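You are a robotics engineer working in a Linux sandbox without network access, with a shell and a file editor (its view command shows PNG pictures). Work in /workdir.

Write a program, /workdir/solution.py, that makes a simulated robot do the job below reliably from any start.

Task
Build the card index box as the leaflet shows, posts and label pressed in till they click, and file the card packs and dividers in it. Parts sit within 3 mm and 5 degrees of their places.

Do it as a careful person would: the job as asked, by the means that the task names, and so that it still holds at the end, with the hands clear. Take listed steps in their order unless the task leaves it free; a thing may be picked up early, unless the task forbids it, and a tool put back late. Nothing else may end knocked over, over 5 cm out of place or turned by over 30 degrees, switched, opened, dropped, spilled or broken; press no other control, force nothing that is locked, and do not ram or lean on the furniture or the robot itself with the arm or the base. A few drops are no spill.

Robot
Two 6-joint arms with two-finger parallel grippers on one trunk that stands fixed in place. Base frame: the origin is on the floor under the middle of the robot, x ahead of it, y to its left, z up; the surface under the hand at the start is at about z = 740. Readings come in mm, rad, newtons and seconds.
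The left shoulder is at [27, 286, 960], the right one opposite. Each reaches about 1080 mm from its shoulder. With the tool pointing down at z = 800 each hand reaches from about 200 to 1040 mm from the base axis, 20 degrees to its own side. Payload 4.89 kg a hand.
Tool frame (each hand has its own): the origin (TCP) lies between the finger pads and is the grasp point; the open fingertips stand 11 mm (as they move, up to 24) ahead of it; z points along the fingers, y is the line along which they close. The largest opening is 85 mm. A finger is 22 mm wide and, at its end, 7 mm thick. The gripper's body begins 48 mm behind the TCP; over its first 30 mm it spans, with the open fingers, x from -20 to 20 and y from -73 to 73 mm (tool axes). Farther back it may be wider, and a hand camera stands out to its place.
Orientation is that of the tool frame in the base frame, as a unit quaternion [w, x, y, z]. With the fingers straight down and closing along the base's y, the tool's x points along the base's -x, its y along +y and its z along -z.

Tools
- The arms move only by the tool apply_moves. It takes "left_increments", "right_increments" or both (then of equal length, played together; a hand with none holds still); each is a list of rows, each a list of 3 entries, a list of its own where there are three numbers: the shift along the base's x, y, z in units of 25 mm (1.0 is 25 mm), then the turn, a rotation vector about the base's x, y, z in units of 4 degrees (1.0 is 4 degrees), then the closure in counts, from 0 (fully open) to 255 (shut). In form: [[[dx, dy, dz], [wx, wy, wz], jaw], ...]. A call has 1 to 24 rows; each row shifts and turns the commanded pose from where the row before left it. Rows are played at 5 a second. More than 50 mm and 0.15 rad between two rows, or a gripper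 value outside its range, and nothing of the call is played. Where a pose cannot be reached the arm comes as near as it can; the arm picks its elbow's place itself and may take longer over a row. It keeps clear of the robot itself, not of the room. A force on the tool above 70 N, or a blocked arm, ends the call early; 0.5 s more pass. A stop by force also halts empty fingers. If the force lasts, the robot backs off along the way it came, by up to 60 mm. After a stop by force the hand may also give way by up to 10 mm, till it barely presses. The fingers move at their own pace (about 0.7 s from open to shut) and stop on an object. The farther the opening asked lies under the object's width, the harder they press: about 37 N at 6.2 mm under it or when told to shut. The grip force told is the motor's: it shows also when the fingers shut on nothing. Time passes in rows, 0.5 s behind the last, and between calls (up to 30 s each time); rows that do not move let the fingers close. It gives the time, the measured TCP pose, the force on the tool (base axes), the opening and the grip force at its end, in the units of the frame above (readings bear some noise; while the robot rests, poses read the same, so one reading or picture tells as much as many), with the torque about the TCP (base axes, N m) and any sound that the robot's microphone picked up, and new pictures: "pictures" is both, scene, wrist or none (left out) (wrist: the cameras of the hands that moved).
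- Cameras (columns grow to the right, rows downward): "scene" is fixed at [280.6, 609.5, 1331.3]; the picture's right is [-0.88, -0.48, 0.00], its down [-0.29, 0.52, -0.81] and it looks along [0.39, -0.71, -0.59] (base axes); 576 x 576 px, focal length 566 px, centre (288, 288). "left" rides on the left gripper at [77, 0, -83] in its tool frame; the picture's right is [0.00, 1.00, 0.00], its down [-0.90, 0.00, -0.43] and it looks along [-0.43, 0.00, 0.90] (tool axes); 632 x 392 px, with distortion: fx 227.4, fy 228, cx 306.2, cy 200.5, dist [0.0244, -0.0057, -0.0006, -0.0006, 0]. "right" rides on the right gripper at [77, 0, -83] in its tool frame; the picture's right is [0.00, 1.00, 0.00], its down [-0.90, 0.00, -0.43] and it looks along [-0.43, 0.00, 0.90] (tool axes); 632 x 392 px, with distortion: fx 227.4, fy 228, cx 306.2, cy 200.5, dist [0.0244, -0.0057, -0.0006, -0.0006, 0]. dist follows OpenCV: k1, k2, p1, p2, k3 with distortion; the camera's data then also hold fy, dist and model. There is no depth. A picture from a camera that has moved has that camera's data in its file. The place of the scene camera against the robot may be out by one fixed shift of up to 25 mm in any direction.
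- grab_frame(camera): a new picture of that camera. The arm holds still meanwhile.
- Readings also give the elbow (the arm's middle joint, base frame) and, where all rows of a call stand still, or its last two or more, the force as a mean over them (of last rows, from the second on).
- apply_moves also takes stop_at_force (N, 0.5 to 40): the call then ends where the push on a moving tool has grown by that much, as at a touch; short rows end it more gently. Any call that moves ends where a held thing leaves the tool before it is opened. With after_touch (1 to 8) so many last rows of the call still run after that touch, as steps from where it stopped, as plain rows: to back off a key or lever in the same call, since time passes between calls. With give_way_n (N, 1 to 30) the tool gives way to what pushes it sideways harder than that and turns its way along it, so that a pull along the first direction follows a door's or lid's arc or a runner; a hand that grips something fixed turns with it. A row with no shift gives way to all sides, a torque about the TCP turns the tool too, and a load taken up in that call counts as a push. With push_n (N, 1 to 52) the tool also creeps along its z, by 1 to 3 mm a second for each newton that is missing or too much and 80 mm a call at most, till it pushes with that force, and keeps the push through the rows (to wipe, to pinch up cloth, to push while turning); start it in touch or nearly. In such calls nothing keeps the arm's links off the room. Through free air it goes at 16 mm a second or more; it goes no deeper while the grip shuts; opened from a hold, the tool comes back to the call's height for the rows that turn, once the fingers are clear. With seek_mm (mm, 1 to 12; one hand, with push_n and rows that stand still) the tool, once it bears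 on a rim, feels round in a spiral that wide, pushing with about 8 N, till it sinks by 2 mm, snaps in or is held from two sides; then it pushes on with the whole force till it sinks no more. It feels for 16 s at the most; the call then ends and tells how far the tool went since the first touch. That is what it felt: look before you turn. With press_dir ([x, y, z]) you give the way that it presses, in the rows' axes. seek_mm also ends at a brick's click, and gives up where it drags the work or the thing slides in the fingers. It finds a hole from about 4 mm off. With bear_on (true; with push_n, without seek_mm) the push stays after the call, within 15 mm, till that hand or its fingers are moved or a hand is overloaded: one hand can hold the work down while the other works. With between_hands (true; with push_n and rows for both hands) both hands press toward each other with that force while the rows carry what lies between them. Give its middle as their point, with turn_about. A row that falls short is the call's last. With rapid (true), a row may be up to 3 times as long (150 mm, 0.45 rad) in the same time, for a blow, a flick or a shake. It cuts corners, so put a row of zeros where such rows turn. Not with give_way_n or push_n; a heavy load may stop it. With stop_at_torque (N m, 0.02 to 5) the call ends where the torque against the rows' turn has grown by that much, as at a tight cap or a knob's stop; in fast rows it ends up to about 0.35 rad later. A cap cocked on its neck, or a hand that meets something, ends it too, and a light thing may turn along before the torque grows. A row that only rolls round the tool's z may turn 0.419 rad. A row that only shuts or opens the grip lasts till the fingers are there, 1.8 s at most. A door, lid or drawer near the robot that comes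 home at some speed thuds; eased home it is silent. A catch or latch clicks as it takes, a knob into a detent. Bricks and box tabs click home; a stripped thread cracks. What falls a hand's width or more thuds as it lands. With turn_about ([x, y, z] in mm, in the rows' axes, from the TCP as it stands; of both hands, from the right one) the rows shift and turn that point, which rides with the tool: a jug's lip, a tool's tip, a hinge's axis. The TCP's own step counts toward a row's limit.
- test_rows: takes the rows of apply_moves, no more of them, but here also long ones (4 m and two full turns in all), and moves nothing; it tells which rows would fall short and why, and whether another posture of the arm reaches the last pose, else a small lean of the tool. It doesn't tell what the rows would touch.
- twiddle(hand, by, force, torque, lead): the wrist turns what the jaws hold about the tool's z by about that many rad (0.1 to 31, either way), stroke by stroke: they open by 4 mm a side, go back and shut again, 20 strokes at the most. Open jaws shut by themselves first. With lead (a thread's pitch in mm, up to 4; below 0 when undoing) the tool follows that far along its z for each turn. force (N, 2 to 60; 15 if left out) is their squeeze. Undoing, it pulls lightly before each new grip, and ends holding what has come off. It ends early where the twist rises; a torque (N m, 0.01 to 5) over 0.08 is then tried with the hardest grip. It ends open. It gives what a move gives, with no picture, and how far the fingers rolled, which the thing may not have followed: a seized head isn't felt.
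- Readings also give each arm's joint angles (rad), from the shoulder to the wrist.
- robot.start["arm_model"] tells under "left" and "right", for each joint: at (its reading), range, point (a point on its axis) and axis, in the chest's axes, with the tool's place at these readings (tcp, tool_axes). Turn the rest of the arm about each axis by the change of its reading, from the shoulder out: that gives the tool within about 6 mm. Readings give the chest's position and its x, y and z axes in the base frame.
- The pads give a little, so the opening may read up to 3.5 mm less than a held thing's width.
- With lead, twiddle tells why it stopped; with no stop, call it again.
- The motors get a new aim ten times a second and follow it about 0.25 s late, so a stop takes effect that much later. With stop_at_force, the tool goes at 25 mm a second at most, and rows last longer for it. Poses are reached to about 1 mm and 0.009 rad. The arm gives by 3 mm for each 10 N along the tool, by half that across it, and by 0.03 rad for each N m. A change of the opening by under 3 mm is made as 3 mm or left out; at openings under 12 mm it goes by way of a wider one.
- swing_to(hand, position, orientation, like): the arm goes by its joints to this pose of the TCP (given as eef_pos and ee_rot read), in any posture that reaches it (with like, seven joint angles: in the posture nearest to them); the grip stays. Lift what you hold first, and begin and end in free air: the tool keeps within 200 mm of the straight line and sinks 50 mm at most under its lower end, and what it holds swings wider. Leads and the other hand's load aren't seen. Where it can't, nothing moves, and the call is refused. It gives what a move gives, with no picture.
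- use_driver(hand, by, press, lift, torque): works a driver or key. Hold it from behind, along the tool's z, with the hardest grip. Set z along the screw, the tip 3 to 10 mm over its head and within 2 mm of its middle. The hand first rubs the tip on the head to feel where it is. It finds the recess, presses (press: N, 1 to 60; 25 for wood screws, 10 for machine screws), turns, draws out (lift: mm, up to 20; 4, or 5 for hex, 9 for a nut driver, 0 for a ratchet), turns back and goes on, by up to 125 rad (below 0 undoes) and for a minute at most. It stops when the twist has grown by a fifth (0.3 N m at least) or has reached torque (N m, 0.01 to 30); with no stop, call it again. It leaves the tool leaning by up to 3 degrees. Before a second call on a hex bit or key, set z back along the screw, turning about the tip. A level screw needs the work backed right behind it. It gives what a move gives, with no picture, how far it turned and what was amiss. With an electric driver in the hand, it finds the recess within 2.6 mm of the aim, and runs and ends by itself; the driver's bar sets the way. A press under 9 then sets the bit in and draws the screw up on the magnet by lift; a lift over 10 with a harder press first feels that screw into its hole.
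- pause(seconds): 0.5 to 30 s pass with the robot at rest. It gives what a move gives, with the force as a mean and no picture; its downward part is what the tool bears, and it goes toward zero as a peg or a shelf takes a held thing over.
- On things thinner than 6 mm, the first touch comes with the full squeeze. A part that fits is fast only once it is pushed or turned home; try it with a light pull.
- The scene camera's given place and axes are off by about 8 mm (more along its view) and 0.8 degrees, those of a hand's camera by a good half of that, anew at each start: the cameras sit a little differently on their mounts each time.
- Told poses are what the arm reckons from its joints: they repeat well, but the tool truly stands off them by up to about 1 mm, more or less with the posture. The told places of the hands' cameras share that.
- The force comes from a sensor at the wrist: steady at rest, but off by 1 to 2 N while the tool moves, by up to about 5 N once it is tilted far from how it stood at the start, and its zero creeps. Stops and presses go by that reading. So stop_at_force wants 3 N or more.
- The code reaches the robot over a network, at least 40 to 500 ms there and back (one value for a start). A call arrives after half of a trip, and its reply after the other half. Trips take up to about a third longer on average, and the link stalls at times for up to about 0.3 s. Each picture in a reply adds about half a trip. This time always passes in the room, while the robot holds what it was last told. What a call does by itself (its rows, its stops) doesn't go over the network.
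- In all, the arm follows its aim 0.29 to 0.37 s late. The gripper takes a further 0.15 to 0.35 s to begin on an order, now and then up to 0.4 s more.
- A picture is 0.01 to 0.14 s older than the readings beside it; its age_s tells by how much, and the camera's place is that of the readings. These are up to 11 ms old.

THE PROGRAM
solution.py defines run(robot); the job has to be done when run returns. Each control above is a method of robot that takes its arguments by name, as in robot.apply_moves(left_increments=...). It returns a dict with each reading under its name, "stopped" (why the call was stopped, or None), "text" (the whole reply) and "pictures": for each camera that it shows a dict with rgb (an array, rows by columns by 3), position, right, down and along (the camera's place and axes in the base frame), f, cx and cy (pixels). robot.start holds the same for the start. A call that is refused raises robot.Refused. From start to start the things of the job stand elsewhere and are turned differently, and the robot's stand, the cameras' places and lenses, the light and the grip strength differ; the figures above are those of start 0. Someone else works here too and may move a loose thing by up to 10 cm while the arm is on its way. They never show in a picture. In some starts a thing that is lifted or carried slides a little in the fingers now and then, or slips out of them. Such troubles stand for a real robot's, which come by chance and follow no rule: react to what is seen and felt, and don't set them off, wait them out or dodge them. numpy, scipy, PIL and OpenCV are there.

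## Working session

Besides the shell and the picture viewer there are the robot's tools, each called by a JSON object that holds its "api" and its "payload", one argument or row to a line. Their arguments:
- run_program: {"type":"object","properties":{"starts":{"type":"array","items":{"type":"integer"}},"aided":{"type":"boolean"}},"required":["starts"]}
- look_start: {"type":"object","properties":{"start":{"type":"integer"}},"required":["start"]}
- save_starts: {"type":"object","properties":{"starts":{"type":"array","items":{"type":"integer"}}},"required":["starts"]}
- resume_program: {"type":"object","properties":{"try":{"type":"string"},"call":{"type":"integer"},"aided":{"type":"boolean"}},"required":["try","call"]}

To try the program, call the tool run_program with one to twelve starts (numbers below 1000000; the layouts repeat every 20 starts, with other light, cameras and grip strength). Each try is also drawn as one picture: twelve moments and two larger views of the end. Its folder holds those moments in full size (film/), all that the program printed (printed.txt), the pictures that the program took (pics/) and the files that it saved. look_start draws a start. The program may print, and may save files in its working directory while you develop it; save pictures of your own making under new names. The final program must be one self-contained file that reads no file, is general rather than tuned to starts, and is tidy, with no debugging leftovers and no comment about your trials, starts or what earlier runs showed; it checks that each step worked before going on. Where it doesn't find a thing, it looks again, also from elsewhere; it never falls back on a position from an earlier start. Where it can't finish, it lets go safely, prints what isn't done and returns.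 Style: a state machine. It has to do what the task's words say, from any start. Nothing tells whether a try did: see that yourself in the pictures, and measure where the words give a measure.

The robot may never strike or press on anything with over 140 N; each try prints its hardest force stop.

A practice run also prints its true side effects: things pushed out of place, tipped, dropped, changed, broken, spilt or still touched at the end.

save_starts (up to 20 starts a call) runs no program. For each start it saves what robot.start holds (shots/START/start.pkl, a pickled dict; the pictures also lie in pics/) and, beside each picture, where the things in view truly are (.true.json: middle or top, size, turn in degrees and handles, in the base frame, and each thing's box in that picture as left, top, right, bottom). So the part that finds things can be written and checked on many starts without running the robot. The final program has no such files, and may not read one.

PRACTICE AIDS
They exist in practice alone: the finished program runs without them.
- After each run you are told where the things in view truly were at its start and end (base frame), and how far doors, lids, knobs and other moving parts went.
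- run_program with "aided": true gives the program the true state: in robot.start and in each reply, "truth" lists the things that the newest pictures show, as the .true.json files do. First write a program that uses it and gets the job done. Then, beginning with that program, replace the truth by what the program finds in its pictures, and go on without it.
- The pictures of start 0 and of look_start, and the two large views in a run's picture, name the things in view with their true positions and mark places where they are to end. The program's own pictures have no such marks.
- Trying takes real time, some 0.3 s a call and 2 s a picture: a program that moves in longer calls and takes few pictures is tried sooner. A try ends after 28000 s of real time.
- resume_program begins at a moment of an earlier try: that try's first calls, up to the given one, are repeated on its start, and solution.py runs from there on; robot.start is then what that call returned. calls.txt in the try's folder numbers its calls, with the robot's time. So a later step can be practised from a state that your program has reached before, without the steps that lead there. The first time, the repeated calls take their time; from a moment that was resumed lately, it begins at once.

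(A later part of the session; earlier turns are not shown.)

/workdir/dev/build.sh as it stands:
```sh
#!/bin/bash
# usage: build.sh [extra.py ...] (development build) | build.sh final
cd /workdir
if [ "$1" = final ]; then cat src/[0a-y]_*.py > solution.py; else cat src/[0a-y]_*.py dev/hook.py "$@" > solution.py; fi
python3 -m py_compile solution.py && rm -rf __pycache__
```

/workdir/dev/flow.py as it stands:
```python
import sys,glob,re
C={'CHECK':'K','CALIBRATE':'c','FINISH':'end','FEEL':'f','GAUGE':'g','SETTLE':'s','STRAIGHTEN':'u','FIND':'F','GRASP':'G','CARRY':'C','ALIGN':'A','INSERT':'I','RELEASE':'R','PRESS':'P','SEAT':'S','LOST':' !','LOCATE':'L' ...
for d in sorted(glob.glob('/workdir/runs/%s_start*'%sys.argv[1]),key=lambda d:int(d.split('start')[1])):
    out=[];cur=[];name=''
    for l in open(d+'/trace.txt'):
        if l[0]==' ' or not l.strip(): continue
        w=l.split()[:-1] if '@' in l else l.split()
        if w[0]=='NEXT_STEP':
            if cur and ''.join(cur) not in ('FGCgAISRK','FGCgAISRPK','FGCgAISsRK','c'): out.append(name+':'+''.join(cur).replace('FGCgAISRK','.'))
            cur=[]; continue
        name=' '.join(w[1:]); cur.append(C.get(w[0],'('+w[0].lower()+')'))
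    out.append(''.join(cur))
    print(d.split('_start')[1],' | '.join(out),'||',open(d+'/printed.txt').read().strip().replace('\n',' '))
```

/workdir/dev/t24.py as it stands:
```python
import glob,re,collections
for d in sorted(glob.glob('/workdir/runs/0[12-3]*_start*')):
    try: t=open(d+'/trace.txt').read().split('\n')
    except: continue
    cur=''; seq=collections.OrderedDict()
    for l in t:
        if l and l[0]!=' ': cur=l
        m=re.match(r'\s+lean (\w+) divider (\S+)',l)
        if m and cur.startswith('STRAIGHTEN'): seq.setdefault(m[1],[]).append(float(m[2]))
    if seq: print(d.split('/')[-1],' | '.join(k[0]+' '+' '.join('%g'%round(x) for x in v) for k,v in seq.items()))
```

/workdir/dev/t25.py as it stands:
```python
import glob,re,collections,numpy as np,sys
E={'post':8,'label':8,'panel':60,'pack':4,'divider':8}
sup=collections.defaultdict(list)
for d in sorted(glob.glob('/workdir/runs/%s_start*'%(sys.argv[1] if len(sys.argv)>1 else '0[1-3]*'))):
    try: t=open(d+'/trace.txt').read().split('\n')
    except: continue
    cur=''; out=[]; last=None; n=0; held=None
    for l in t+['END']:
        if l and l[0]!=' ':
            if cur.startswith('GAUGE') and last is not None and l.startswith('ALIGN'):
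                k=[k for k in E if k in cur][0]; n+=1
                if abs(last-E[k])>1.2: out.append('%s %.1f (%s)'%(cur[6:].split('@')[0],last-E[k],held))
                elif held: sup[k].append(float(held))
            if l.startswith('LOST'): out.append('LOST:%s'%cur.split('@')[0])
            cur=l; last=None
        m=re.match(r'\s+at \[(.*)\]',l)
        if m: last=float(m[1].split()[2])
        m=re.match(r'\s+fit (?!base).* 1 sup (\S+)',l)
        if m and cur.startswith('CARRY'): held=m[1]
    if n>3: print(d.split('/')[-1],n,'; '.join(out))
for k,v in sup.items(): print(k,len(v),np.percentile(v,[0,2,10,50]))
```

```bash
cd /workdir; dev/build.sh
```

```text
(no output)
```

{"api": "run_program", "payload": {
  "starts": [2,15,13]
}}

```text
start 2: the program ran to its end; ended at 1310 s after 609 calls; force stops 0; side effects: none; picture: runs/036_start2/film.png
truly, at the start (base frame, mm): index box base middle [621.0, -85.0, 748.0], turned 64.0 degrees; long box panel middle [480.0, 155.0, 775.0], turned -90.0 degrees; short box panel middle [522.0, 155.0, 775.0], turned -90.0 degrees; long box panel middle [564.0, 155.0, 775.0], turned -90.0 degrees; short box panel middle [606.0, 155.0, 775.0], turned -90.0 degrees; red divider middle [645.0, 155.0, 795.0], turned -90.0 degrees; blue divider middle [687.0, 155.0, 795.0], turned -90.0 degrees; green divider middle [729.0, 155.0, 795.0], turned -90.0 degrees; pink card pack middle [719.0, -315.0, 784.0], turned -90.0 degrees; blue card pack middle [663.0, -315.0, 784.0], turned -90.0 degrees; green card pack middle [607.0, -315.0, 784.0], turned -90.0 degrees; grooved corner post middle [545.0, -249.0, 780.0], turned -90.0 degrees; grooved corner post middle [545.0, -293.0, 780.0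], turned -90.0 degrees; grooved corner post middle [545.0, -337.0, 780.0], turned -90.0 degrees; grooved corner post middle [545.0, -381.0, 780.0], turned -90.0 degrees; brass label holder middle [487.0, -315.0, 763.0], turned -90.0 degrees
truly, at the end (base frame, mm): index box base middle [621.0, -85.0, 748.0], turned 64.0 degrees; long box panel middle [559.0, -54.0, 785.0], turned 64.0 degrees; short box panel middle [581.0, -149.0, 785.0], turned 154.0 degrees; long box panel middle [669.0, -109.0, 785.0], turned 64.0 degrees; short box panel middle [647.0, -14.0, 785.0], turned -26.0 degrees; red divider middle [659.0, -103.0, 797.0], turned 63.0 degrees; blue divider middle [627.0, -87.0, 797.0], turned 63.0 degrees; green divider middle [594.0, -71.0, 797.0], turned 63.0 degrees; pink card pack middle [643.0, -96.0, 790.0], turned 64.0 degrees; blue card pack middle [610.0, -81.0, 790.0], turned 64.0 degrees; green card pack middle [578.0, -65.0, 790.0], turned 64.0 degrees; grooved corner post middle [525.0, -121.0, 782.0], turned 64.0 degrees; grooved corner post middle [591.0, 13.0, 782.0], turned 64.0 degrees; grooved corner post middle [636.0, -176.0, 782.0], turned 64.0 degrees; grooved corner post middle [703.0, -42.0, 782.0], turned 64.0 degrees; brass label holder middle [687.0, -118.0, 765.0], turned 64.0 degrees
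The box is built and filled.
cpu 54 s, 609 calls, 105 looks

start 15: the program ran to its end; ended at 1558 s after 746 calls; force stops 0; side effects: none; picture: runs/036_start15/film.png
truly, at the start (base frame, mm): index box base middle [662.0, 2.0, 748.0], turned 159.0 degrees; long box panel middle [536.0, 255.0, 775.0], turned -88.0 degrees; short box panel middle [578.0, 257.0, 775.0], turned -88.0 degrees; long box panel middle [620.0, 258.0, 775.0], turned -88.0 degrees; short box panel middle [662.0, 259.0, 775.0], turned -88.0 degrees; red divider middle [701.0, 260.0, 795.0], turned -88.0 degrees; blue divider middle [743.0, 262.0, 795.0], turned -88.0 degrees; green divider middle [785.0, 263.0, 795.0], turned -88.0 degrees; pink card pack middle [769.0, -215.0, 784.0], turned -90.0 degrees; blue card pack middle [713.0, -215.0, 784.0], turned -90.0 degrees; green card pack middle [657.0, -215.0, 784.0], turned -90.0 degrees; grooved corner post middle [595.0, -149.0, 780.0], turned -90.0 degrees; grooved corner post middle [595.0, -193.0, 780.0], turned -90.0 degrees; grooved corner post middle [595.0, -237.0, 780.0], turned -90.0 degrees; grooved corner post middle [595.0, -281.0, 780.0], turned -90.0 degrees; brass label holder middle [537.0, -215.0, 763.0], turned -90.0 degrees
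truly, at the end (base frame, mm): index box base middle [662.0, 2.0, 748.0], turned 159.0 degrees; long box panel middle [636.0, -63.0, 785.0], turned 159.0 degrees; short box panel middle [729.0, -33.0, 785.0], turned -111.0 degrees; long box panel middle [682.0, 52.0, 785.0], turned 159.0 degrees; short box panel middle [589.0, 22.0, 785.0], turned 69.0 degrees; red divider middle [678.0, 41.0, 797.0], turned 158.0 degrees; blue divider middle [663.0, 7.0, 797.0], turned 158.0 degrees; green divider middle [651.0, -25.0, 797.0], turned 158.0 degrees; pink card pack middle [671.0, 25.0, 790.0], turned 159.0 degrees; blue card pack middle [658.0, -9.0, 790.0], turned 159.0 degrees; green card pack middle [645.0, -43.0, 790.0], turned 159.0 degrees; grooved corner post middle [706.0, -90.0, 782.0], turned 159.0 degrees; grooved corner post middle [567.0, -36.0, 782.0], turned 159.0 degrees; grooved corner post middle [751.0, 25.0, 782.0], turned 159.0 degrees; grooved corner post middle [612.0, 80.0, 782.0], turned 159.0 degrees; brass label holder middle [689.0, 71.0, 765.0], turned 159.0 degrees
The box is built and filled.
cpu 78 s, 746 calls, 112 looks

start 13: the program ran to its end; ended at 1537 s after 628 calls; force stops 0; side effects: none; picture: runs/036_start13/film.png
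truly, at the start (base frame, mm): index box base middle [577.0, -60.0, 748.0], turned -84.0 degrees; long box panel middle [480.0, 205.0, 775.0], turned -90.0 degrees; short box panel middle [522.0, 205.0, 775.0], turned -90.0 degrees; long box panel middle [564.0, 205.0, 775.0], turned -90.0 degrees; short box panel middle [606.0, 205.0, 775.0], turned -90.0 degrees; red divider middle [645.0, 205.0, 795.0], turned -90.0 degrees; blue divider middle [687.0, 205.0, 795.0], turned -90.0 degrees; green divider middle [729.0, 205.0, 795.0], turned -90.0 degrees; pink card pack middle [770.0, -334.0, 778.0], turned -84.0 degrees; blue card pack middle [663.0, -265.0, 784.0], turned -90.0 degrees; green card pack middle [607.0, -265.0, 784.0], turned -90.0 degrees; grooved corner post middle [545.0, -199.0, 780.0], turned -90.0 degrees; grooved corner post middle [545.0, -243.0, 780.0], turned -90.0 degrees; grooved corner post middle [545.0, -287.0, 780.0], turned -90.0 degrees; grooved corner post middle [545.0, -331.0, 780.0], turned -90.0 degrees; brass label holder middle [487.0, -265.0, 763.0], turned -90.0 degrees
truly, at the end (base frame, mm): index box base middle [576.0, -60.0, 748.0], turned -85.0 degrees; long box panel middle [646.0, -53.0, 785.0], turned -85.0 degrees; short box panel middle [577.0, 15.0, 785.0], turned 5.0 degrees; long box panel middle [522.0, -65.0, 785.0], turned -85.0 degrees; short box panel middle [591.0, -134.0, 785.0], turned -175.0 degrees; red divider middle [533.0, -64.0, 797.0], turned -85.0 degrees; blue divider middle [569.0, -61.0, 797.0], turned -85.0 degrees; green divider middle [605.0, -57.0, 797.0], turned -85.0 degrees; pink card pack middle [551.0, -62.0, 790.0], turned 95.0 degrees; blue card pack middle [587.0,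 -59.0, 790.0], turned -85.0 degrees; green card pack middle [623.0, -55.0, 790.0], turned -85.0 degrees; grooved corner post middle [638.0, 21.0, 782.0], turned -84.0 degrees; grooved corner post middle [653.0, -128.0, 782.0], turned -84.0 degrees; grooved corner post middle [515.0, 10.0, 782.0], turned -85.0 degrees; grooved corner post middle [529.0, -140.0, 782.0], turned -85.0 degrees; brass label holder middle [502.0, -67.0, 765.0], turned -85.0 degrees
The box is built and filled.
cpu 143 s, 628 calls, 119 looks
```

```bash
cd /workdir; python3 dev/flow.py 036; cd dev; python3 t24.py 036 2>&1 | tail -30; python3 t25.py '036*' 2>&1 | tail -30
```

```text
2 post 1:FGCgAIfSRPK | back panel:FGCgAIfSRK | front panel:FGCgAIfSRK | right panel:FGCgAIfSRK | green divider:.uuu | blue divider:.u | red divider:FGCgAwCgAISRKuKuKuKuu | blue divider:(review)Kuu | red divider:(review)KuKu | green divider:(review)Ku | (review)end || The box is built and filled. cpu 54 s, 609 calls, 105 looks
13 green divider:.u | blue divider:FGC !Lpd !Lp !LpwhCgAISRKuu | pink pack:FFGCgAISsRK | red divider:.uu | blue divider:(review)Kuu | red divider:(review)Ku | blue pack:(review)K | green divider:(review)Kuu | red divider:(review)Ku | blue divider:(review)Ku | green pack:(review)K | (review)end || The box is built and filled. cpu 143 s, 628 calls, 119 looks
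15 post 2:FGCgAIfSRPK | back panel:FGCgAIfSRK | front panel:FGCgAIfSRK | left panel:FGC !LFGCgAIfSRK | right panel:FGCgAIfSRK | green divider:.uuu | blue divider:FGCgAIfSRKKuuu | red divider:FGCgAIfSRKu | blue divider:(review)Kuuuu | red divider:(review)Kuu | blue divider:(review)Ku | green divider:(review)Kuu | red divider:(review)Ku | blue divider:(review)Ku | (review)end || The box is built and filled. cpu 78 s, 746 calls, 112 looks
019_start11 g 6 1 1 6 6 1 1 2 2 1 1 6 6 6 6 6 6
019_start19 g 2 2 2 6 6 2 1 6 6 6 6 6 6 6 6 1 1
020_start19 g 1
024_start100 g -5 4 0 -1 | b 2 3 1 | r -2 4 4 1 1
024_start103 g -6 -6 -6 4 4 4 5 1 1 | b 4 1 1 | r 4 4 4 1
024_start107 g -6 1 1 | b 4 0 1 | r -6 4 4 4 -6 1
030_start12 r -6 1
031_start114 g -6 4 4 -6 1 1 | b 4 4 -6 4 4 -6 4 -6 1 2 | r 5 4 0
031_start13 g -6 4 4 1 -2 4 -4 -4 -4 4 4 4 -4 4 0 0 | b -6 -6 -6 1 0 0 | r -2 4 4 -6 -6 -6 -6 4 4 4 4 -6 4 -6 -6 -6 4 4 2
031_start15 g -3 0
036_start13 g 0 4 0 | b -2 0 4 0 0 | r -6 0 0 0
036_start15 g 6 4 0 2 0 | b -6 4 0 4 2 -5 0 1 1 | r 1 -6 0 0
036_start2 g 4 2 0 1 | b 1 4 0 | r 4 0 0
036_start13 15 LOST:CARRY blue divider ; LOST:DRAG blue divider ; LOST:PICK_UP blue divider 
036_start15 15 LOST:CARRY left panel 
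036_start2 16 post 2  2.0 (0.76); blue pack  4.6 (0.53); blue divider  7.1 (0.54); pink pack  6.8 (0.48)
post 11 [0.71  0.714 0.73  0.89 ]
label 3 [0.45   0.4612 0.506  0.73  ]
panel 12 [0.58   0.5976 0.661  0.725 ]
pack 7 [0.76  0.772 0.82  0.9  ]
divider 9 [0.64   0.6464 0.672  0.86  ]
```

View /workdir/runs/036_start15/film.png

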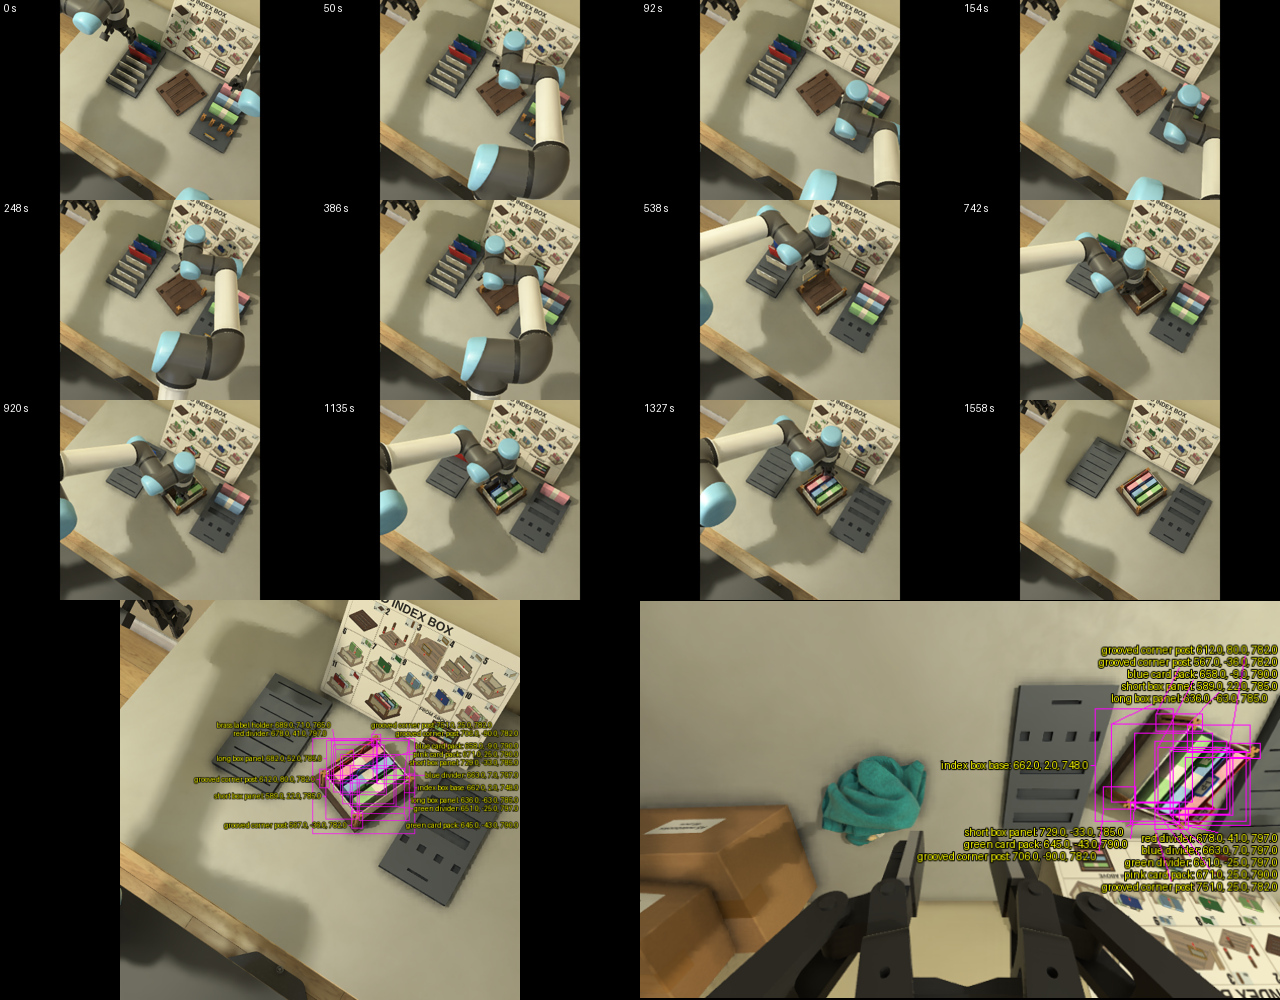

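```bash
cd /workdir; grep -n "^LOST\|^DRAG\|^PICK_UP\|^SHOW\|^LOCATE\|^HAND" runs/036_start13/trace.txt; awk '/^CARRY blue divider/{c++} c==1' runs/036_start13/trace.txt | grep -v "fit " | cut -c1-260 | head -120
```

```text
928:LOST blue divider @368
933:LOCATE blue divider @372
972:PICK_UP blue divider @388
974:DRAG blue divider @388
980:LOST blue divider @393
984:LOCATE blue divider @396
1007:PICK_UP blue divider @404
1017:LOST blue divider @412
1021:LOCATE blue divider @415
1044:PICK_UP blue divider @423
1056:SHOW blue divider @433
1068:HAND_OVER blue divider @440
CARRY blue divider @367
   #368 t852 l 12  [653.3 120.8 985. ] e [ 82.38 197.77   0.9 ] F [ 0.2  0.6 -0.2] T [-0.1   0.06  0.  ] gap 0.0 31.9 stopped in row 6 (left hand): the held thing left the tool;  {'heard': 'thud', 'stopped in row 6 (left hand)': 'the held thing left the tool; 
LOST blue divider @368
   #369 t854 r 5  [ 601.1 -419.6 1170.4] e [1.1 0.4 0.4] F [-0.6  0.4 -0.1] T [-0.06 -0.08  0.01] gap 36.4 0.0  
   #370 t856 l 4  [653.3 120.8 985. ] e [0. 0. 0.] F [ 0.5  0.7 -0.2] T [-0.1   0.09  0.  ] gap 12.0 0.1  
   #371 t858 l 5  [ 653.2  120.7 1035.1] e [ 0.04 -0.1   0.1 ] F [-0.7  0.2 -0.8] T [-0.03 -0.09 -0.03] gap 12.0 0.1  
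   #372 t860 r 2  [ 601.3 -419.8 1120.6] e [1.3 0.2 0.6] F [-0.1 -0.1 -0.3] T [-0.01 -0.03  0.02] gap 36.4 0.0  
LOCATE blue divider @372
   #373 t865 l 16  [708.2 125.6 962.6] e [ 0.37  0.9  -0.54] F [0.3 0.  0. ] T [ 0.01  0.06 -0.01] gap 85.2 0.0  
   #374 t866 l 1  [708.1 125.5 962.7] e [ 0.27  0.8  -0.44] F [ 0.5 -0.4  0. ] T [ 0.06  0.08 -0.01] gap 85.2 0.0  
    look 68
   #375 t868 l 4  [627.9 124.6 969.3] e [ 0.12 -0.1   0.63] F [-0.1  0.1  0.2] T [-0.03  0.01  0.  ] gap 85.2 0.1  
   #376 t869 l 1  [628.1 124.5 969.2] e [ 0.32 -0.2   0.53] F [0.2 0.  0.3] T [-0.02  0.04  0.  ] gap 85.2 0.1  
    look 69
   #377 t871 l 4  [672.5  40.3 952.6] e [-0.15  0.03 -0.42] F [ 0.2 -0.4 -0.2] T [0.07 0.04 0.02] gap 85.2 0.2  
   #378 t872 l 1  [672.5  40.4 952.8] e [-0.15  0.13 -0.22] F [ 0.  -0.2 -0.3] T [0.05 0.03 0.01] gap 85.2 0.1  
    look 70
   #379 t875 l 8  [673.  208.3 950.6] e [ 0.12 -0.27  0.16] F [-1.   1.   0.1] T [-0.13 -0.14  0.03] gap 85.2 0.0  
   #380 t876 l 1  [672.8 208.3 950.6] e [-0.08 -0.27  0.16] F [-1.   1.1  0. ] T [-0.17 -0.14  0.04] gap 85.2 0.1  
    look 71
    located (array([730.32, 205.53, 758.9 ]), array([ 0.,  1., -0.]), 'sup 0.87')
   #381 t901 l 8  [783.8 208.5 962.6] e [-0.77 -0.22 -0.54] F [ 0.  -0.2 -0.4] T [0.03 0.04 0.  ] gap 85.2 0.0  
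   #382 t902 l 1  [783.8 208.6 962.7] e [-0.77 -0.12 -0.44] F [ 0.  -0.3 -0.3] T [0.03 0.03 0.  ] gap 85.2 0.2  
    look 72
   #383 t904 l 4  [705.3 208.5 969.1] e [ 0.78 -0.22  0.43] F [0.4 0.  0.1] T [0.01 0.08 0.  ] gap 85.2 0.0  
   #384 t905 l 1  [705.4 208.4 969.1] e [ 0.88 -0.32  0.43] F [ 0.5  0.3 -1.1] T [-0.04  0.04  0.  ] gap 85.2 0.1  
    look 73
   #385 t907 l 4  [749.2 124.1 953.2] e [-0.19 -0.2   0.18] F [ 0.9 -0.4  0.1] T [0.03 0.17 0.05] gap 85.2 0.0  
   #386 t908 l 1  [749.4 124.5 953. ] e [ 0.01  0.2  -0.02] F [ 0.8 -0.6 -0.1] T [0.07 0.15 0.05] gap 85.2 0.0  
    look 74
   #387 t910 l 7  [749.1 293.3 950.8] e [-0.52  0.7   0.36] F [-0.5  0.  -0.4] T [-0.04 -0.09  0.01] gap 85.2 0.0  
   #388 t912 l 1  [749.1 293.1 950.7] e [-0.52  0.5   0.26] F [-0.5 -0.3 -0.7] T [-0.03 -0.09  0.01] gap 85.2 0.1  
    look 75
    located (array([730.29, 205.25, 758.88]), array([-0.,  1.,  0.]), 'sup 0.90')
PICK_UP blue divider @388
    plan none
DRAG blue divider @388
   #389 t936 l 10  [730.9 205.1 889.9] e [ 0.61 -0.15 -0.1 ] F [ 0.  -0.1 -0.3] T [0.   0.01 0.01] gap 16.0 0.1  
   #390 t941 l 8 {'stop_at_force': 6} [730.9 205.4 798.6] e [ 0.61  0.15 -0.39] F [0.6 0.1 0.2] T [ 0.    0.09 -0.01] gap 16.0 0.1  
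   #391 t944 l 13 {'stop_at_force': 4} [730.9 205.6 784.1] e [ 0.61  0.35 10.11] F [-0.3  0.3  0.6] T [-0.04 -0.02  0.01] gap 16.0 0.0 stopped in row 11 (left hand): touch; the commanded pose now {'stopped in row 11 (left hand)': "the force on the tool changed
   #392 t950 l 24 {'push_n': 6, 'stop_at_force': 12} [707.2 297.4 783.7] e [ 17.71 -62.75  -0.4 ] F [ 1.3 -2.5  5.7] T [-0.11 -0.04 -0.01] gap 16.4 1.0  
   #393 t954 l 16 {'push_n': 6, 'stop_at_force': 12} [690.7 360.6 775.4] e [-16.5  63.2  -8.3] F [ 1.5 -1.8  4.8] T [-0.09  0.05 -0.01] gap 16.4 0.9  
LOST blue divider @393
   #394 t956 r 5  [ 600.3 -420.2 1170.9] e [ 0.3 -0.2  0.9] F [ 0.3 -0.1 -0.6] T [ 0.01  0.06 -0.01] gap 36.4 0.0  
   #395 t958 l 5  [690.4 361.6 823.7] e [-0.5  0.9 -1.7] F [ 0.   0.  -0.8] T [-0.01  0.    0.  ] gap 16.0 0.2  
   #396 t959 r 2  [ 601.  -420.1 1121.1] e [ 1.  -0.1  1.1] F [-1.   0.  -0.4] T [-0.02 -0.14  0.01] gap 36.4 0.1  
LOCATE blue divider @396
   #397 t962 l 8  [704.1 364.6 961.9] e [-0.74  0.87 -1.24] F [ 0.   0.2 -0.3] T [-0.04  0.    0.  ] gap 85.2 0.1  
   #398 t963 l 1  [704.1 364.6 961.8] e [-0.74  0.87 -1.34] F [-0.1  0.1  0. ] T [-0.02 -0.01  0.  ] gap 85.2 0.1  
    look 76
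   #399 t965 l 4  [625.2 363.1 968.5] e [ 0.41 -0.63 -0.17] F [ 0.3  0.1 -0.4] T [-0.01  0.04 -0.02] gap 85.2 0.0  
   #400 t966 l 1  [625.4 363.  968.5] e [ 0.61 -0.73 -0.17] F [ 0.6 -0.2 -0.2] T [ 0.02  0.08 -0.01] gap 85.2 0.1  
    look 77
   #401 t968 l 4  [670.1 279.4 952.8] e [ 0.43  0.1  -0.22] F [ 0.1 -1.  -0.3] T [0.14 0.05 0.02] gap 85.2 0.0  
   #402 t969 l 1  [670.2 279.4 952.8] e [ 0.53  0.1  -0.22] F [ 0.4 -0.6 -0.4] T [0.09 0.08 0.05] gap 85.2 0.2  
    look 78
   #403 t972 l 7  [670.3 448.4 950.8] e [0.4  0.79 0.36] F [-0.6  0.8 -0.8] T [-0.17 -0.09  0.01] gap 85.2 0.0  
   #404 t973 l 1  [670.4 447.9 950.8] e [0.5  0.29 0.36] F [-0.8  0.5 -1.1] T [-0.15 -0.1   0.03] gap 85.2 0.0  
    look 79
    located (array([693.57, 350.63, 749.98]), array([-0.16,  0.99,  0.01]), 'sup 0.96')
PICK_UP blue divider @404
    plan w80 o85 d4 tip [31.  3. 40.] tilt 9 clr 11.0 22.2 at [693.42 321.18 764.71]
   #405 t1001 l 19  [691.5 341.2 890.2] e [-0.66  0.15  0.2 ] F [-0.7 -0.3  0. ] T [ 0.03 -0.1   0.01] gap 85.2 0.0  
   #406 t1002 l 3  [691.5 341.1 889.9] e [-0.66  0.05 -0.1 ] F [-1.  -0.2 -0.1] T [ 0.01 -0.14  0.02] gap 85.2 0.1  
   #407 t1008 l 10 {'stop_at_force': 6} [692.2 323.2 778.5] e [-1.08 -0.18 -0.03] F [-0.1  0.6  0.2] T [-0.1  -0.01 -0.02] gap 85.2 0.0  
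   #408 t1009 l 1  [692.1 323.3 778.6] e [-1.18 -0.08  0.07] F [-0.2  0.1  0. ] T [-0.03 -0.04 -0.01] gap 85.2 0.0  
   #409 t1010 l 1  [693.5 323.4 778.4] e [-0.97 -0.05 -0.07] F [-0.2  0.7 -0.5] T [-0.13 -0.04 -0.02] gap 85.2 0.1  
   #410 t1013 l 9 {'stop_at_force': 4} [693.7 321.1 764.1] e [-0.95  0.46  3.37] F [0.4 0.8 1.4] T [-0.08  0.   -0.02] gap 85.2 0.5 stopped in row 9 (left hand): touch; the commanded pose now  {'stopped in row 9 (left hand)': "the force on the tool changed by 
   #411 t1014 l 1  [693.6 321.3 765.8] e [-0.09  0.    0.46] F [-0.5  0.4  0.9] T [ 0.01 -0.03 -0.01] gap 85.2 0.5  
   #412 t1018 l 4  [694.  321.5 768.3] e [0.31 0.2  2.96] F [-1.8 -0.4  5.4] T [-0.12 -0.35 -0.01] gap 75.6 1.0  
LOST blue divider @412
   #413 t1019 r 5  [ 600.5 -419.9 1128.8] e [  0.5   0.1 -41.2] F [-0.7  0.   0.1] T [-0.03 -0.1   0.  ] gap 36.4 0.0 stopped in row 1 (left hand): the held thing left the tool;  {'stopped in row 1 (left hand)': 'the held thing left the tool; the commanded pos
   #414 t1021 l 5  [695.1 330.1 818.4] e [1.67 1.05 3.66] F [ 0.3  0.5 -0.7] T [-0.09  0.04 -0.03] gap 72.4 0.0  
   #415 t1022 r 1  [ 600.4 -419.5 1119.5] e [ 0.4  0.5 -0.5] F [-0.7  0.4 -0.3] T [-0.09 -0.09  0.01] gap 36.4 0.0  
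LOCATE blue divider @415
   #416 t1027 l 20  [708.9 354.9 966.6] e [1.08 1.08 3.46] F [ 1.  -0.1 -0.2] T [ 0.01  0.16 -0.02] gap 85.2 0.1  
   #417 t1028 l 1  [708.9 354.8 966.6] e [1.08 0.98 3.46] F [ 0.5  0.2 -0.5] T [-0.04  0.11 -0.01] gap 85.2 0.1  
    look 80
   #418 t1030 l 4  [627.3 354.1 968.7] e [-0.47  0.28  0.03] F [ 0.   0.2 -0.2] T [-0.02 -0.01 -0.01] gap 85.2 0.1  
   #419 t1032 l 1  [627.4 354.  968.8] e [-0.37  0.18  0.13] F [-0.1 -0.2  0. ] T [ 0.03 -0.02  0.  ] gap 85.2 0.0  
    look 81
   #420 t1033 l 4  [673.  269.  953.1] e [ 0.36 -0.4   0.08] F [ 0.8 -0.4 -0.3] T [0.05 0.13 0.04] gap 85.2 0.0  
   #421 t1035 l 1  [672.8 269.1 953. ] e [ 0.16 -0.3  -0.02] F [ 0.8 -0.3 -0.1] T [0.04 0.12 0.04] gap 85.2 0.1  
    look 82
   #422 t1037 l 7  [673.2 438.6 950.7] e [0.33 0.9  0.26] F [-0.5  0.6 -0.6] T [-0.11 -0.07 -0.01] gap 85.2 0.0  
   #423 t1038 l 1  [673.2 438.5 950.7] e [0.33 0.8  0.26] F [-0.3  0.7 -0.5] T [-0.13 -0.06 -0.02] gap 85.2 0.0  
    look 83
    located (array([704.31, 350.75, 750.29]), array([ 0.16, -0.99,  0.01]), 'sup 0.95')
PICK_UP blue divider @423
    plan w80 o85 d4 tip [31.  3. 40.] tilt 11 clr 11.2 6.1 at [703.52 316.89 765.1 ]
   #424 t1065 l 19  [702.6 292.6 890.2] e [ 0.62 -0.69  0.2 ] F [ 0.5 -0.7  0.1] T [0.1  0.07 0.01] gap 85.2 0.0  
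   #425 t1066 l 3  [702.6 292.7 890.2] e [ 0.62 -0.59  0.2 ] F [ 0.4 -0.8  0.3] T [0.12 0.05 0.01] gap 85.2 0.1  
   #426 t1072 l 10 {'stop_at_force': 6} [702.7 313.9 779. ] e [-0.65 -0.39  0.14] F [ 0.4  0.  -0.2] T [0.01 0.08 0.02] gap 85.2 0.1  
   #427 t1073 l 1  [702.8 313.9 778.9] e [-0.55 -0.39  0.04] F [ 0.4 -0.4 -0.4] T [0.06 0.08 0.02] gap 85.2 0.0  
   #428 t1074 l 1  [703.5 314.8 778.9] e [-0.4   0.11  0.09] F [ 0.  -0.2 -0.9] T [0.05 0.02 0.02] gap 85.2 0.1  
   #429 t1077 l 9 {'stop_at_force': 4} [703.3 317.6 760.7] e [-0.82 -0.42 -0.47] F [ 0.  -0.3 -0.1] T [ 0.05  0.03 -0.01] gap 85.2 0.1  
   #430 t1078 l 1  [703.2 317.6 761.5] e [-0.9  -0.19 -0.91] F [ 0.  -0.5 -0.2] T [ 0.08  0.01 -0.01] gap 85.2 0.1  
   #431 t1080 l 4  [703.2 317.6 762. ] e [-0.9  -0.19 -0.41] F [-0.3 -0.6  0.3] T [0.14 0.04 0.01] gap 80.0 39.5  
   #432 t1083 l 7 {'stop_at_force': 10} [703.3 317.8 787. ] e [-0.8   0.01 -0.41] F [ 0.4 -0.6 -0.8] T [ 0.1   0.08 -0.01] gap 80.0 39.1  
   #433 t1084 l 3  [703.3 317.8 787. ] e [-0.8   0.01 -0.41] F [ 0.  -0.6 -1. ] T [ 0.09  0.03 -0.02] gap 80.0 38.8  
SHOW blue divider @433
   #434 t1090 l 22  [406.6   6.1 914.5] e [-0.1  -0.24 -0.25] F [-1.6  1.6 -0.4] T [-0.21 -0.17  0.1 ] gap 80.0 39.0  
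   #435 t1094 r 14  [ 478.   -75.2 1054.3] e [-0.16  0.95 -0.03] F [-1.4 -1.1  0.4] T [ 0.   -0.13 -0.15] gap 85.2 0.1  
   #436 t1095 r 1  [ 478.2  -75.4 1054.3] e [ 0.04  0.75 -0.03] F [-1.3 -1.1  0.9] T [-0.04 -0.14 -0.15] gap 85.2 0.0  
    look 84
   #437 t1097 r 2  [ 469.3 -112.9 1020.4] e [-1.05 -0.17 -0.75] F [-0.4 -0.4  1.2] T [-0.12 -0.03 -0.03] gap 85.2 0.0  
   #438 t1098 r 1  [ 469.3 -112.7 1020.4] e [-1.05  0.03 -0.75] F [-1.2 -0.4  1.6] T [-0.14 -0.13 -0.1 ] gap 85.2 0.1  
    look 85
   #439 t1099 r 2  [ 462.4 -149.   988.1] e [-0.14  0.31  0.12] F [-0.8  0.   1.2] T [-0.18 -0.1  -0.09] gap 85.2 0.0  
   #440 t1100 r 1  [ 462.4 -148.8  988.2] e [-0.14  0.51  0.22] F [-0.9  0.2  1.1] T [-0.18 -0.11 -0.09] gap 85.2 0.0  
    look 86
    in hand True sup 0.90 [ 0.63 -0.8   0.66  0.63  0.98 -0.05]
HAND_OVER blue divider @440
   #441 t1104 r 4  [ 471.6 -113.2 1018.8] e [ 0.14 -0.01 -0.29] F [-1.6 -0.6  1.3] T [-0.12 -0.19 -0.16] gap 15.6 0.1  
   #442 t1106 r 7  [456.9 -62.5 966.8] e [-0.66 -0.28 -0.48] F [-1.1 -0.9  1.5] T [-0.12 -0.14 -0.12] gap 15.6 0.0  
   #443 t1107 r 1  [458.2 -62.4 967.9] e [-0.02 -0.46  0.15] F [-1.6 -0.8  1.5] T [-0.14 -0.19 -0.16] gap 15.6 0.1  
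   #444 t1110 r 9 {'stop_at_force': 5} [453.6 -44.  949.9] e [0.27 0.03 0.36] F [-1.5  0.1  0.9] T [-0.16 -0.16 -0.14] gap 15.6 0.0  
   #445 t1112 r 4  [453.5 -44.1 949.8] e [ 0.17 -0.07  0.26] F [-1.8 -0.4  1. ] T [-0.22 -0.19 -0.13] gap 2.0 33.1  
   #446 t1115 l 4  [405.9   5.8 914.8] e [-0.8  -0.54  0.05] F [-1.2  1.4 -0.1] T [-0.2  -0.15  0.04] gap 85.2 0.1  
   #447 t1117 l 5  [396.9  39.9 950.1] e [-0.65 -0.59 -0.  ] F [-1.7  1.5 -0.5] T [-0.23 -0.22  0.1 ] gap 85.2 0.0  
```

```bash
cd /workdir; for d in runs/0[23]*; do [ -f $d/trace.txt ] && awk -v d=$d '/^[A-Z]/{s=$0} /left the tool/{print d, s, substr($0,1,40)}' $d/trace.txt; done | cut -c1-150 | tail -50; grep -B1 -A12 "^#413" runs/036_start13/texts.txt | cut -c1-400 | head -40
```

```text
runs/024_start114 GAUGE post 4    #203 t539 r 14 {'stop_at_force': 5} [
runs/025_start13 CARRY post 1    #39 t97 r 10  [ 569.2 -142.8  917.2] 
runs/025_start2 GRASP post 2    #72 t159 r 17  [ 552.2 -243.8  916.4]
runs/026_start15 CARRY post 1    #39 t91 r 22  [ 622.  -135.3  917.4] 
runs/031_start114 GRASP right panel @264    #268 t571 l 4  [755.2 253.9 830.7] e 
runs/031_start15 CARRY post 1 @40    #41 t97 r 22  [ 622.8 -135.4  917.4] 
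runs/031_start15 LOST green divider @460    #461 t965 r 5  [ 600.2 -420.  1125.1]
runs/031_start15 GAUGE blue pack @534    #535 t1149 r 10 {'stop_at_force': 5} 
runs/031_start2 CARRY back panel @195    #196 t430 l 24  [482.2 147.6 934.1] e
runs/034_start13     #591 t1373 l 14  [526.6 -22.8 855.8] 
runs/034_start13     #601 t1398 l 14  [526.3 -23.4 856.3] 
runs/034_start13     #635 t1476 l 14  [527.1 -23.5 856.4] 
runs/034_start13     #646 t1499 l 14  [526.9 -22.9 856.3] 
runs/034_start13     #656 t1520 l 23  [526.8 -23.7 855.9] 
runs/034_start13     #667 t1543 l 23  [527.  -23.4 856.1] 
runs/034_start13     #731 t1686 l 14  [526.9 -23.3 856.7] 
runs/034_start13     #744 t1711 l 14  [527.2 -23.7 856.4] 
runs/034_start13     #754 t1734 l 23  [527.1 -23.2 856.4] 
runs/035_start13     #667 t1456 l 24  [526.9 -22.8 856.3] 
runs/036_start13 CARRY blue divider @367    #368 t852 l 12  [653.3 120.8 985. ] e
runs/036_start13 LOST blue divider @412    #413 t1019 r 5  [ 600.5 -419.9 1128.8
runs/036_start15 CARRY left panel @283    #284 t609 l 14  [586.1 236.4 934.6] e
chest axes: [[1.0, 0.0, 0.0002], [0.0, 1.0, 0.0001], [-0.0002, -0.0001, 1.0]]
#413
time_s: 1018.9
left_eef_pos: [695.0, 321.6, 769.1]
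left_ee_rot: [0.062, 0.707, 0.703, -0.045]
left_wrist_force: [-1.5, 1.7, 1.2]
left_ft_torque: [-0.18, -0.17, 0.02]
left_finger_gap: 72.8
left_gripper_force: 0.3
left_joint angles: [-0.115, 0.646, 0.0, 1.761, 2.414, 1.417, -1.693]
left_elbow: [315.0, 443.0, 1298.9]
right_eef_pos: [600.5, -419.9, 1128.8]
right_ee_rot: [-0.003, -0.001, 1.0, 0.002]
right_wrist_force: [-0.7, 0.0, 0.1]
```

```bash
cd /workdir; awk '/^STRAIGHTEN/{p=1} /^(NEXT|REVIEW|FIND)/{p=0} p' runs/036_start15/trace.txt | grep -v "fit " | cut -c1-170 | sed -n 1,90p
```

```text
STRAIGHTEN green divider @415
   #416 t904 l 9  [611.8 -11.6 880.5] e [-0.3  -1.22 -0.39] F [-0.2 -0.1  0. ] T [ 0.01 -0.05 -0.04] gap 28.1 0.0  
   #417 t907 l 8  [611.8 -11.6 880.6] e [-0.3  -1.22 -0.29] F [-0.3  0.3  0.2] T [-0.05 -0.07 -0.04] gap 28.1 0.0  
   #418 t908 l 1  [611.9 -11.5 880.6] e [-0.2  -1.12 -0.29] F [ 0.   0.2 -0.1] T [-0.03 -0.04 -0.04] gap 28.1 0.1  
    look 66
    lean green divider 5.50 sup 0.59 
   #419 t910 l 5 {'stop_at_force': 6} [611.8 -11.3 855.9] e [-0.49 -0.94  0.02] F [ 0.1  0.7 -0.4] T [-0.09 -0.04 -0.02] gap 28.1 0.0  
   #420 t913 l 4  [611.8 -11.3 856. ] e [-0.49 -0.94  0.12] F [ 0.   0.4 -0.1] T [-0.04 -0.05 -0.02] gap 6.1 0.1  
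   #421 t914 l 2  [611.8 -11.3 856. ] e [-0.49 -0.94  0.12] F [-0.7  0.1 -0.4] T [ 0.   -0.11 -0.04] gap 6.1 0.0  
   #422 t915 l 1  [612.   -9.9 855.9] e [-0.79 -0.48  0.14] F [-0.4  0.  -0.1] T [ 0.01 -0.09 -0.03] gap 6.1 0.0  
   #423 t916 l 1  [612.   -9.9 856. ] e [-0.79 -0.48  0.24] F [-0.2 -0.4 -0.1] T [ 0.06 -0.07 -0.03] gap 6.1 0.0  
   #424 t917 l 1  [612.   -9.9 856. ] e [-0.79 -0.48  0.24] F [ 0.  -0.6 -0.5] T [ 0.08 -0.03 -0.05] gap 6.1 0.1  
   #425 t918 l 1  [612. -10. 856.] e [-0.79 -0.58  0.24] F [ 0.  -0.2 -0.4] T [ 0.04 -0.03 -0.05] gap 6.1 0.2  
   #426 t919 l 1  [612. -10. 856.] e [-0.79 -0.58  0.24] F [-0.2  0.2 -0.6] T [-0.02 -0.06 -0.03] gap 6.1 0.1  
   #427 t920 l 1  [612.   -9.9 855.9] e [-0.79 -0.48  0.14] F [-0.5  0.  -0.1] T [ 0.01 -0.1  -0.03] gap 6.1 0.0  
   #428 t921 l 1  [612. -10. 856.] e [-0.79 -0.58  0.24] F [-0.3 -0.1  0.3] T [ 0.02 -0.09 -0.02] gap 6.1 0.3  
   #429 t922 l 1  [612. -10. 856.] e [-0.79 -0.58  0.24] F [-0.7  0.3  0.2] T [-0.03 -0.11 -0.02] gap 6.4 0.6  
   #430 t924 l 1  [612. -10. 856.] e [-0.79 -0.58  0.24] F [-0.2  0.2  0.5] T [-0.02 -0.05 -0.02] gap 6.4 0.7  
   #431 t924 l 1  [612. -10. 856.] e [-0.79 -0.58  0.24] F [ 0.1 -0.3  0.4] T [ 0.04 -0.02  0.  ] gap 6.7 1.9  
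   #432 t930 l 23  [612.  -10.1 856. ] e [-0.79 -0.68  0.24] F [ 0.  -0.3 -1. ] T [ 0.03 -0.02 -0.02] gap 6.1 0.0  
   #433 t932 l 4  [612. -10. 856.] e [-0.79 -0.58  0.24] F [ 0.1 -0.1 -1.1] T [ 0.01 -0.01 -0.03] gap 15.9 0.0  
   #434 t934 l 4  [611.8 -10.1 876.1] e [-0.99 -0.68  0.34] F [ 0.1  0.5 -0.7] T [-0.07 -0.02 -0.05] gap 15.9 0.0  
STRAIGHTEN green divider @434
   #435 t935 l 1  [611.7 -11.2 881.2] e [-0.6  -0.84  0.32] F [-0.4 -0.2 -0.1] T [ 0.04 -0.06 -0.06] gap 28.1 0.1  
   #436 t938 l 8  [611.7 -11.2 881.2] e [-0.6  -0.84  0.32] F [-0.4 -0.2 -0.1] T [ 0.04 -0.07 -0.05] gap 28.1 0.1  
   #437 t939 l 1  [611.7 -11.2 881.2] e [-0.6  -0.84  0.32] F [-0.5 -0.2  0.1] T [ 0.04 -0.08 -0.05] gap 28.1 0.1  
    look 67
    lean green divider 4.00 sup 0.76 
   #438 t942 l 6 {'stop_at_force': 6} [611.4 -10.2 856. ] e [-0.66  0.39  0.11] F [ 0.4 -0.1  0.8] T [ 0.03  0.03 -0.02] gap 28.1 0.1  
   #439 t944 l 4  [611.5 -10.1 856.1] e [-0.56  0.49  0.21] F [ 0.  -0.1  0.5] T [ 0.03 -0.03 -0.02] gap 6.1 0.1  
   #440 t945 l 2  [611.6 -10.1 856.1] e [-0.46  0.49  0.21] F [-0.2  0.1 -0.6] T [-0.02 -0.05 -0.04] gap 6.1 0.0  
   #441 t946 l 1  [611.6 -10.  856. ] e [-0.46  0.59  0.11] F [ 0.1  0.  -0.1] T [ 0.   -0.02 -0.05] gap 6.1 0.0  
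   #442 t947 l 1  [611.6 -10.1 856. ] e [-0.46  0.49  0.11] F [ 0.3 -0.1  0.1] T [ 0.01  0.   -0.05] gap 6.1 0.1  
   #443 t948 l 1  [611.6 -10.1 856. ] e [-0.46  0.49  0.11] F [0.  0.5 0. ] T [-0.06 -0.02 -0.04] gap 6.1 0.1  
   #444 t949 l 1  [611.6 -10.1 856. ] e [-0.46  0.49  0.11] F [ 0.2 -0.2  0.1] T [ 0.03  0.   -0.05] gap 6.1 0.1  
   #445 t950 l 1  [611.6 -10.1 856. ] e [-0.46  0.49  0.11] F [-0.1 -0.4  0.2] T [ 0.08 -0.03 -0.05] gap 6.1 0.1  
   #446 t952 l 1  [611.6 -10.1 856. ] e [-0.46  0.49  0.11] F [-0.5  0.1  0.1] T [-0.02 -0.08 -0.04] gap 6.1 0.1  
   #447 t952 l 1  [611.6 -10.1 856. ] e [-0.46  0.49  0.11] F [ 0.1  0.  -0.1] T [ 0.01  0.   -0.03] gap 6.4 0.8  
   #448 t958 l 23  [611.6 -10.1 856. ] e [-0.46  0.49  0.11] F [-0.2  0.2 -0.4] T [-0.03 -0.05 -0.03] gap 6.1 0.1  
   #449 t960 l 4  [611.6 -10.1 856. ] e [-0.46  0.49  0.11] F [-0.3  0.5 -0.2] T [-0.07 -0.06 -0.04] gap 15.9 0.1  
   #450 t962 l 4  [611.1 -10.1 875.7] e [-0.96  0.49 -0.19] F [0.3 0.3 0.1] T [-0.06  0.02 -0.06] gap 15.9 0.0  
STRAIGHTEN green divider @450
   #451 t963 l 1  [611.4 -10.4 880.7] e [-0.66  0.19 -0.19] F [-0.7  0.2 -0.5] T [-0.03 -0.12 -0.06] gap 28.1 0.1  
   #452 t966 l 8  [611.4 -10.4 880.7] e [-0.66  0.19 -0.19] F [-1.   0.4 -0.6] T [-0.05 -0.17 -0.06] gap 28.1 0.1  
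   #453 t967 l 1  [611.4 -10.4 880.7] e [-0.66  0.19 -0.19] F [-1.1  0.1 -0.6] T [-0.01 -0.18 -0.06] gap 28.1 0.1  
    look 68
    lean green divider 0.25 sup 0.88 
STRAIGHTEN blue divider @516
   #517 t1121 l 7  [664.1   8.1 880.7] e [-0.27 -0.27 -0.21] F [-0.2  0.   0.6] T [-0.01 -0.03 -0.04] gap 28.1 0.0  
   #518 t1124 l 8  [664.    8.  880.7] e [-0.37 -0.37 -0.21] F [0.  0.1 0.7] T [-0.01 -0.03 -0.04] gap 28.1 0.1  
   #519 t1125 l 1  [663.9   8.  880.7] e [-0.47 -0.37 -0.21] F [0.1 0.3 0.9] T [-0.04 -0.01 -0.04] gap 28.1 0.1  
    look 82
    lean blue divider -6.25 sup 0.83 
   #520 t1128 l 5 {'stop_at_force': 6} [664.1   7.8 856.7] e [-0.26 -0.14  0.81] F [0.8 0.7 0.3] T [-0.1   0.07 -0.04] gap 28.1 0.0  
   #521 t1130 l 4  [664.    7.8 856.5] e [-0.36 -0.14  0.61] F [0.5 0.6 0.4] T [-0.08  0.03 -0.05] gap 6.4 0.2  
   #522 t1131 l 2  [664.    7.7 856.5] e [-0.36 -0.24  0.61] F [-0.3 -0.1  0. ] T [ 0.01 -0.08 -0.05] gap 6.4 0.0  
   #523 t1132 l 1  [664.    7.7 856.5] e [-0.36 -0.24  0.61] F [-0.2  0.1 -0.3] T [-0.02 -0.07 -0.04] gap 6.4 0.0  
   #524 t1133 l 1  [664.    7.7 856.5] e [-0.36 -0.24  0.61] F [-0.3  0.4 -0.1] T [-0.07 -0.09 -0.05] gap 6.4 0.1  
   #525 t1134 l 1  [664.    7.7 856.6] e [-0.36 -0.24  0.71] F [-0.3  0.4  0.2] T [-0.06 -0.08 -0.04] gap 6.4 0.1  
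   #526 t1135 l 1  [664.    7.7 856.6] e [-0.36 -0.24  0.71] F [-0.4  0.2  0.5] T [-0.04 -0.1  -0.05] gap 6.4 0.2  
   #527 t1136 l 1  [664.    7.6 856.6] e [-0.36 -0.34  0.71] F [0.3 0.2 1. ] T [-0.03 -0.01 -0.06] gap 6.4 0.0  
   #528 t1138 l 1  [664.    7.6 856.6] e [-0.36 -0.34  0.71] F [0.2 0.2 0.6] T [-0.04 -0.01 -0.05] gap 6.4 0.0  
   #529 t1139 l 1  [664.    7.6 856.6] e [-0.36 -0.34  0.71] F [-0.1  0.2  0.5] T [-0.03 -0.05 -0.05] gap 6.4 0.0  
   #530 t1140 l 1  [664.    7.6 856.6] e [-0.36 -0.34  0.71] F [0.  0.5 0.1] T [-0.07 -0.04 -0.03] gap 6.4 0.1  
   #531 t1141 l 1  [664.    7.6 856.7] e [-0.36 -0.34  0.81] F [-0.2  0.7  0.2] T [-0.1  -0.07 -0.05] gap 6.4 0.2  
   #532 t1142 l 1  [664.1   7.5 856.3] e [-0.26 -0.44  0.41] F [0.1 0.9 0.2] T [-0.15 -0.06 -0.01] gap 6.7 0.7  
   #533 t1143 l 1  [664.    7.5 856.3] e [-0.36 -0.44  0.41] F [0.3 0.5 0. ] T [-0.07  0.01  0.  ] gap 7.2 1.3  
   #534 t1148 l 23  [664.    7.4 856.3] e [-0.36 -0.54  0.41] F [0.1 0.2 0.2] T [-0.03 -0.03 -0.06] gap 6.4 0.0  
   #535 t1150 l 4  [664.    7.4 856.3] e [-0.36 -0.54  0.41] F [-0.1  0.3  0.2] T [-0.04 -0.05 -0.05] gap 16.5 0.1  
   #536 t1152 l 4  [664.1   8.  876.4] e [-0.26  0.06  0.51] F [ 0.1 -0.3 -1.3] T [ 0.06 -0.04 -0.06] gap 16.5 0.0  
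STRAIGHTEN blue divider @536
   #537 t1154 l 2  [664.2   8.3 881.6] e [-0.16  0.35  0.71] F [-0.2  0.2 -0.3] T [-0.03 -0.07 -0.06] gap 28.4 0.1  
   #538 t1156 l 8  [664.2   8.2 881.6] e [-0.16  0.25  0.71] F [-0.1  0.6 -0.2] T [-0.1  -0.04 -0.06] gap 28.4 0.0  
   #539 t1157 l 1  [664.2   8.2 881.6] e [-0.16  0.25  0.71] F [ 0.   0.2 -0.3] T [-0.03 -0.04 -0.06] gap 28.4 0.1  
    look 83
    lean blue divider 4.50 sup 0.75 
   #540 t1160 l 6 {'stop_at_force': 6} [663.6   7.5 856.2] e [-1.04 -0.39  0.31] F [ 0.4  0.5 -0.1] T [-0.07  0.02 -0.04] gap 28.4 0.0  
   #541 t1162 l 4  [663.5   7.5 856.1] e [-1.14 -0.39  0.21] F [0.  0.6 0.1] T [-0.09 -0.03 -0.04] gap 6.7 0.1  
   #542 t1164 l 2  [663.4   7.5 856. ] e [-1.24 -0.39  0.11] F [-0.5  0.6 -0.1] T [-0.08 -0.12 -0.05] gap 6.7 0.1  
   #543 t1165 l 1  [664.2   8.1 856.3] e [-1.67 -0.18  0.51] F [-0.1  0.7  0.1] T [-0.1  -0.05 -0.06] gap 6.7 0.1  
   #544 t1166 l 1  [664.2   8.1 856.2] e [-1.67 -0.18  0.41] F [-0.3  0.5 -0.1] T [-0.06 -0.08 -0.06] gap 6.7 0.0  
   #545 t1167 l 1  [664.7   7.2 856. ] e [-1.17 -1.08  0.21] F [-0.1 -0.1  0.1] T [ 0.02 -0.06 -0.04] gap 6.7 0.0  
   #546 t1168 l 1  [664.7   7.3 856.1] e [-1.17 -0.98  0.31] F [-0.2  0.   0.4] T [ 0.01 -0.08 -0.05] gap 6.7 0.0  
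   #547 t1169 l 1  [664.7   7.3 856.1] e [-1.17 -0.98  0.31] F [-0.4  0.1 -0.2] T [-0.02 -0.12 -0.05] gap 6.7 0.0  
   #548 t1170 l 1  [664.7   7.3 856.1] e [-1.17 -0.98  0.31] F [-0.5  0.4  0. ] T [-0.06 -0.14 -0.05] gap 6.7 0.1  
   #549 t1171 l 1  [664.6   7.3 856.1] e [-1.27 -0.98  0.31] F [-0.7  0.5  0.3] T [-0.08 -0.14 -0.05] gap 6.7 0.1  
   #550 t1172 l 1  [664.6   7.3 856.1] e [-1.27 -0.98  0.31] F [-0.2  0.9  0.6] T [-0.14 -0.08 -0.05] gap 6.7 0.0  
   #551 t1173 l 1  [664.6   7.2 856.1] e [-1.27 -1.08  0.31] F [0.1 0.9 0.5] T [-0.15 -0.03 -0.05] gap 6.7 0.0  
   #552 t1174 l 1  [664.6   7.2 856.1] e [-1.27 -1.08  0.31] F [0.1 1.  0.1] T [-0.15 -0.02 -0.04] gap 6.7 0.0  
   #553 t1175 l 1  [664.6   7.2 856. ] e [-1.27 -1.08  0.21] F [ 0.6  0.9 -0.3] T [-0.15  0.06 -0.05] gap 6.7 0.1  
```

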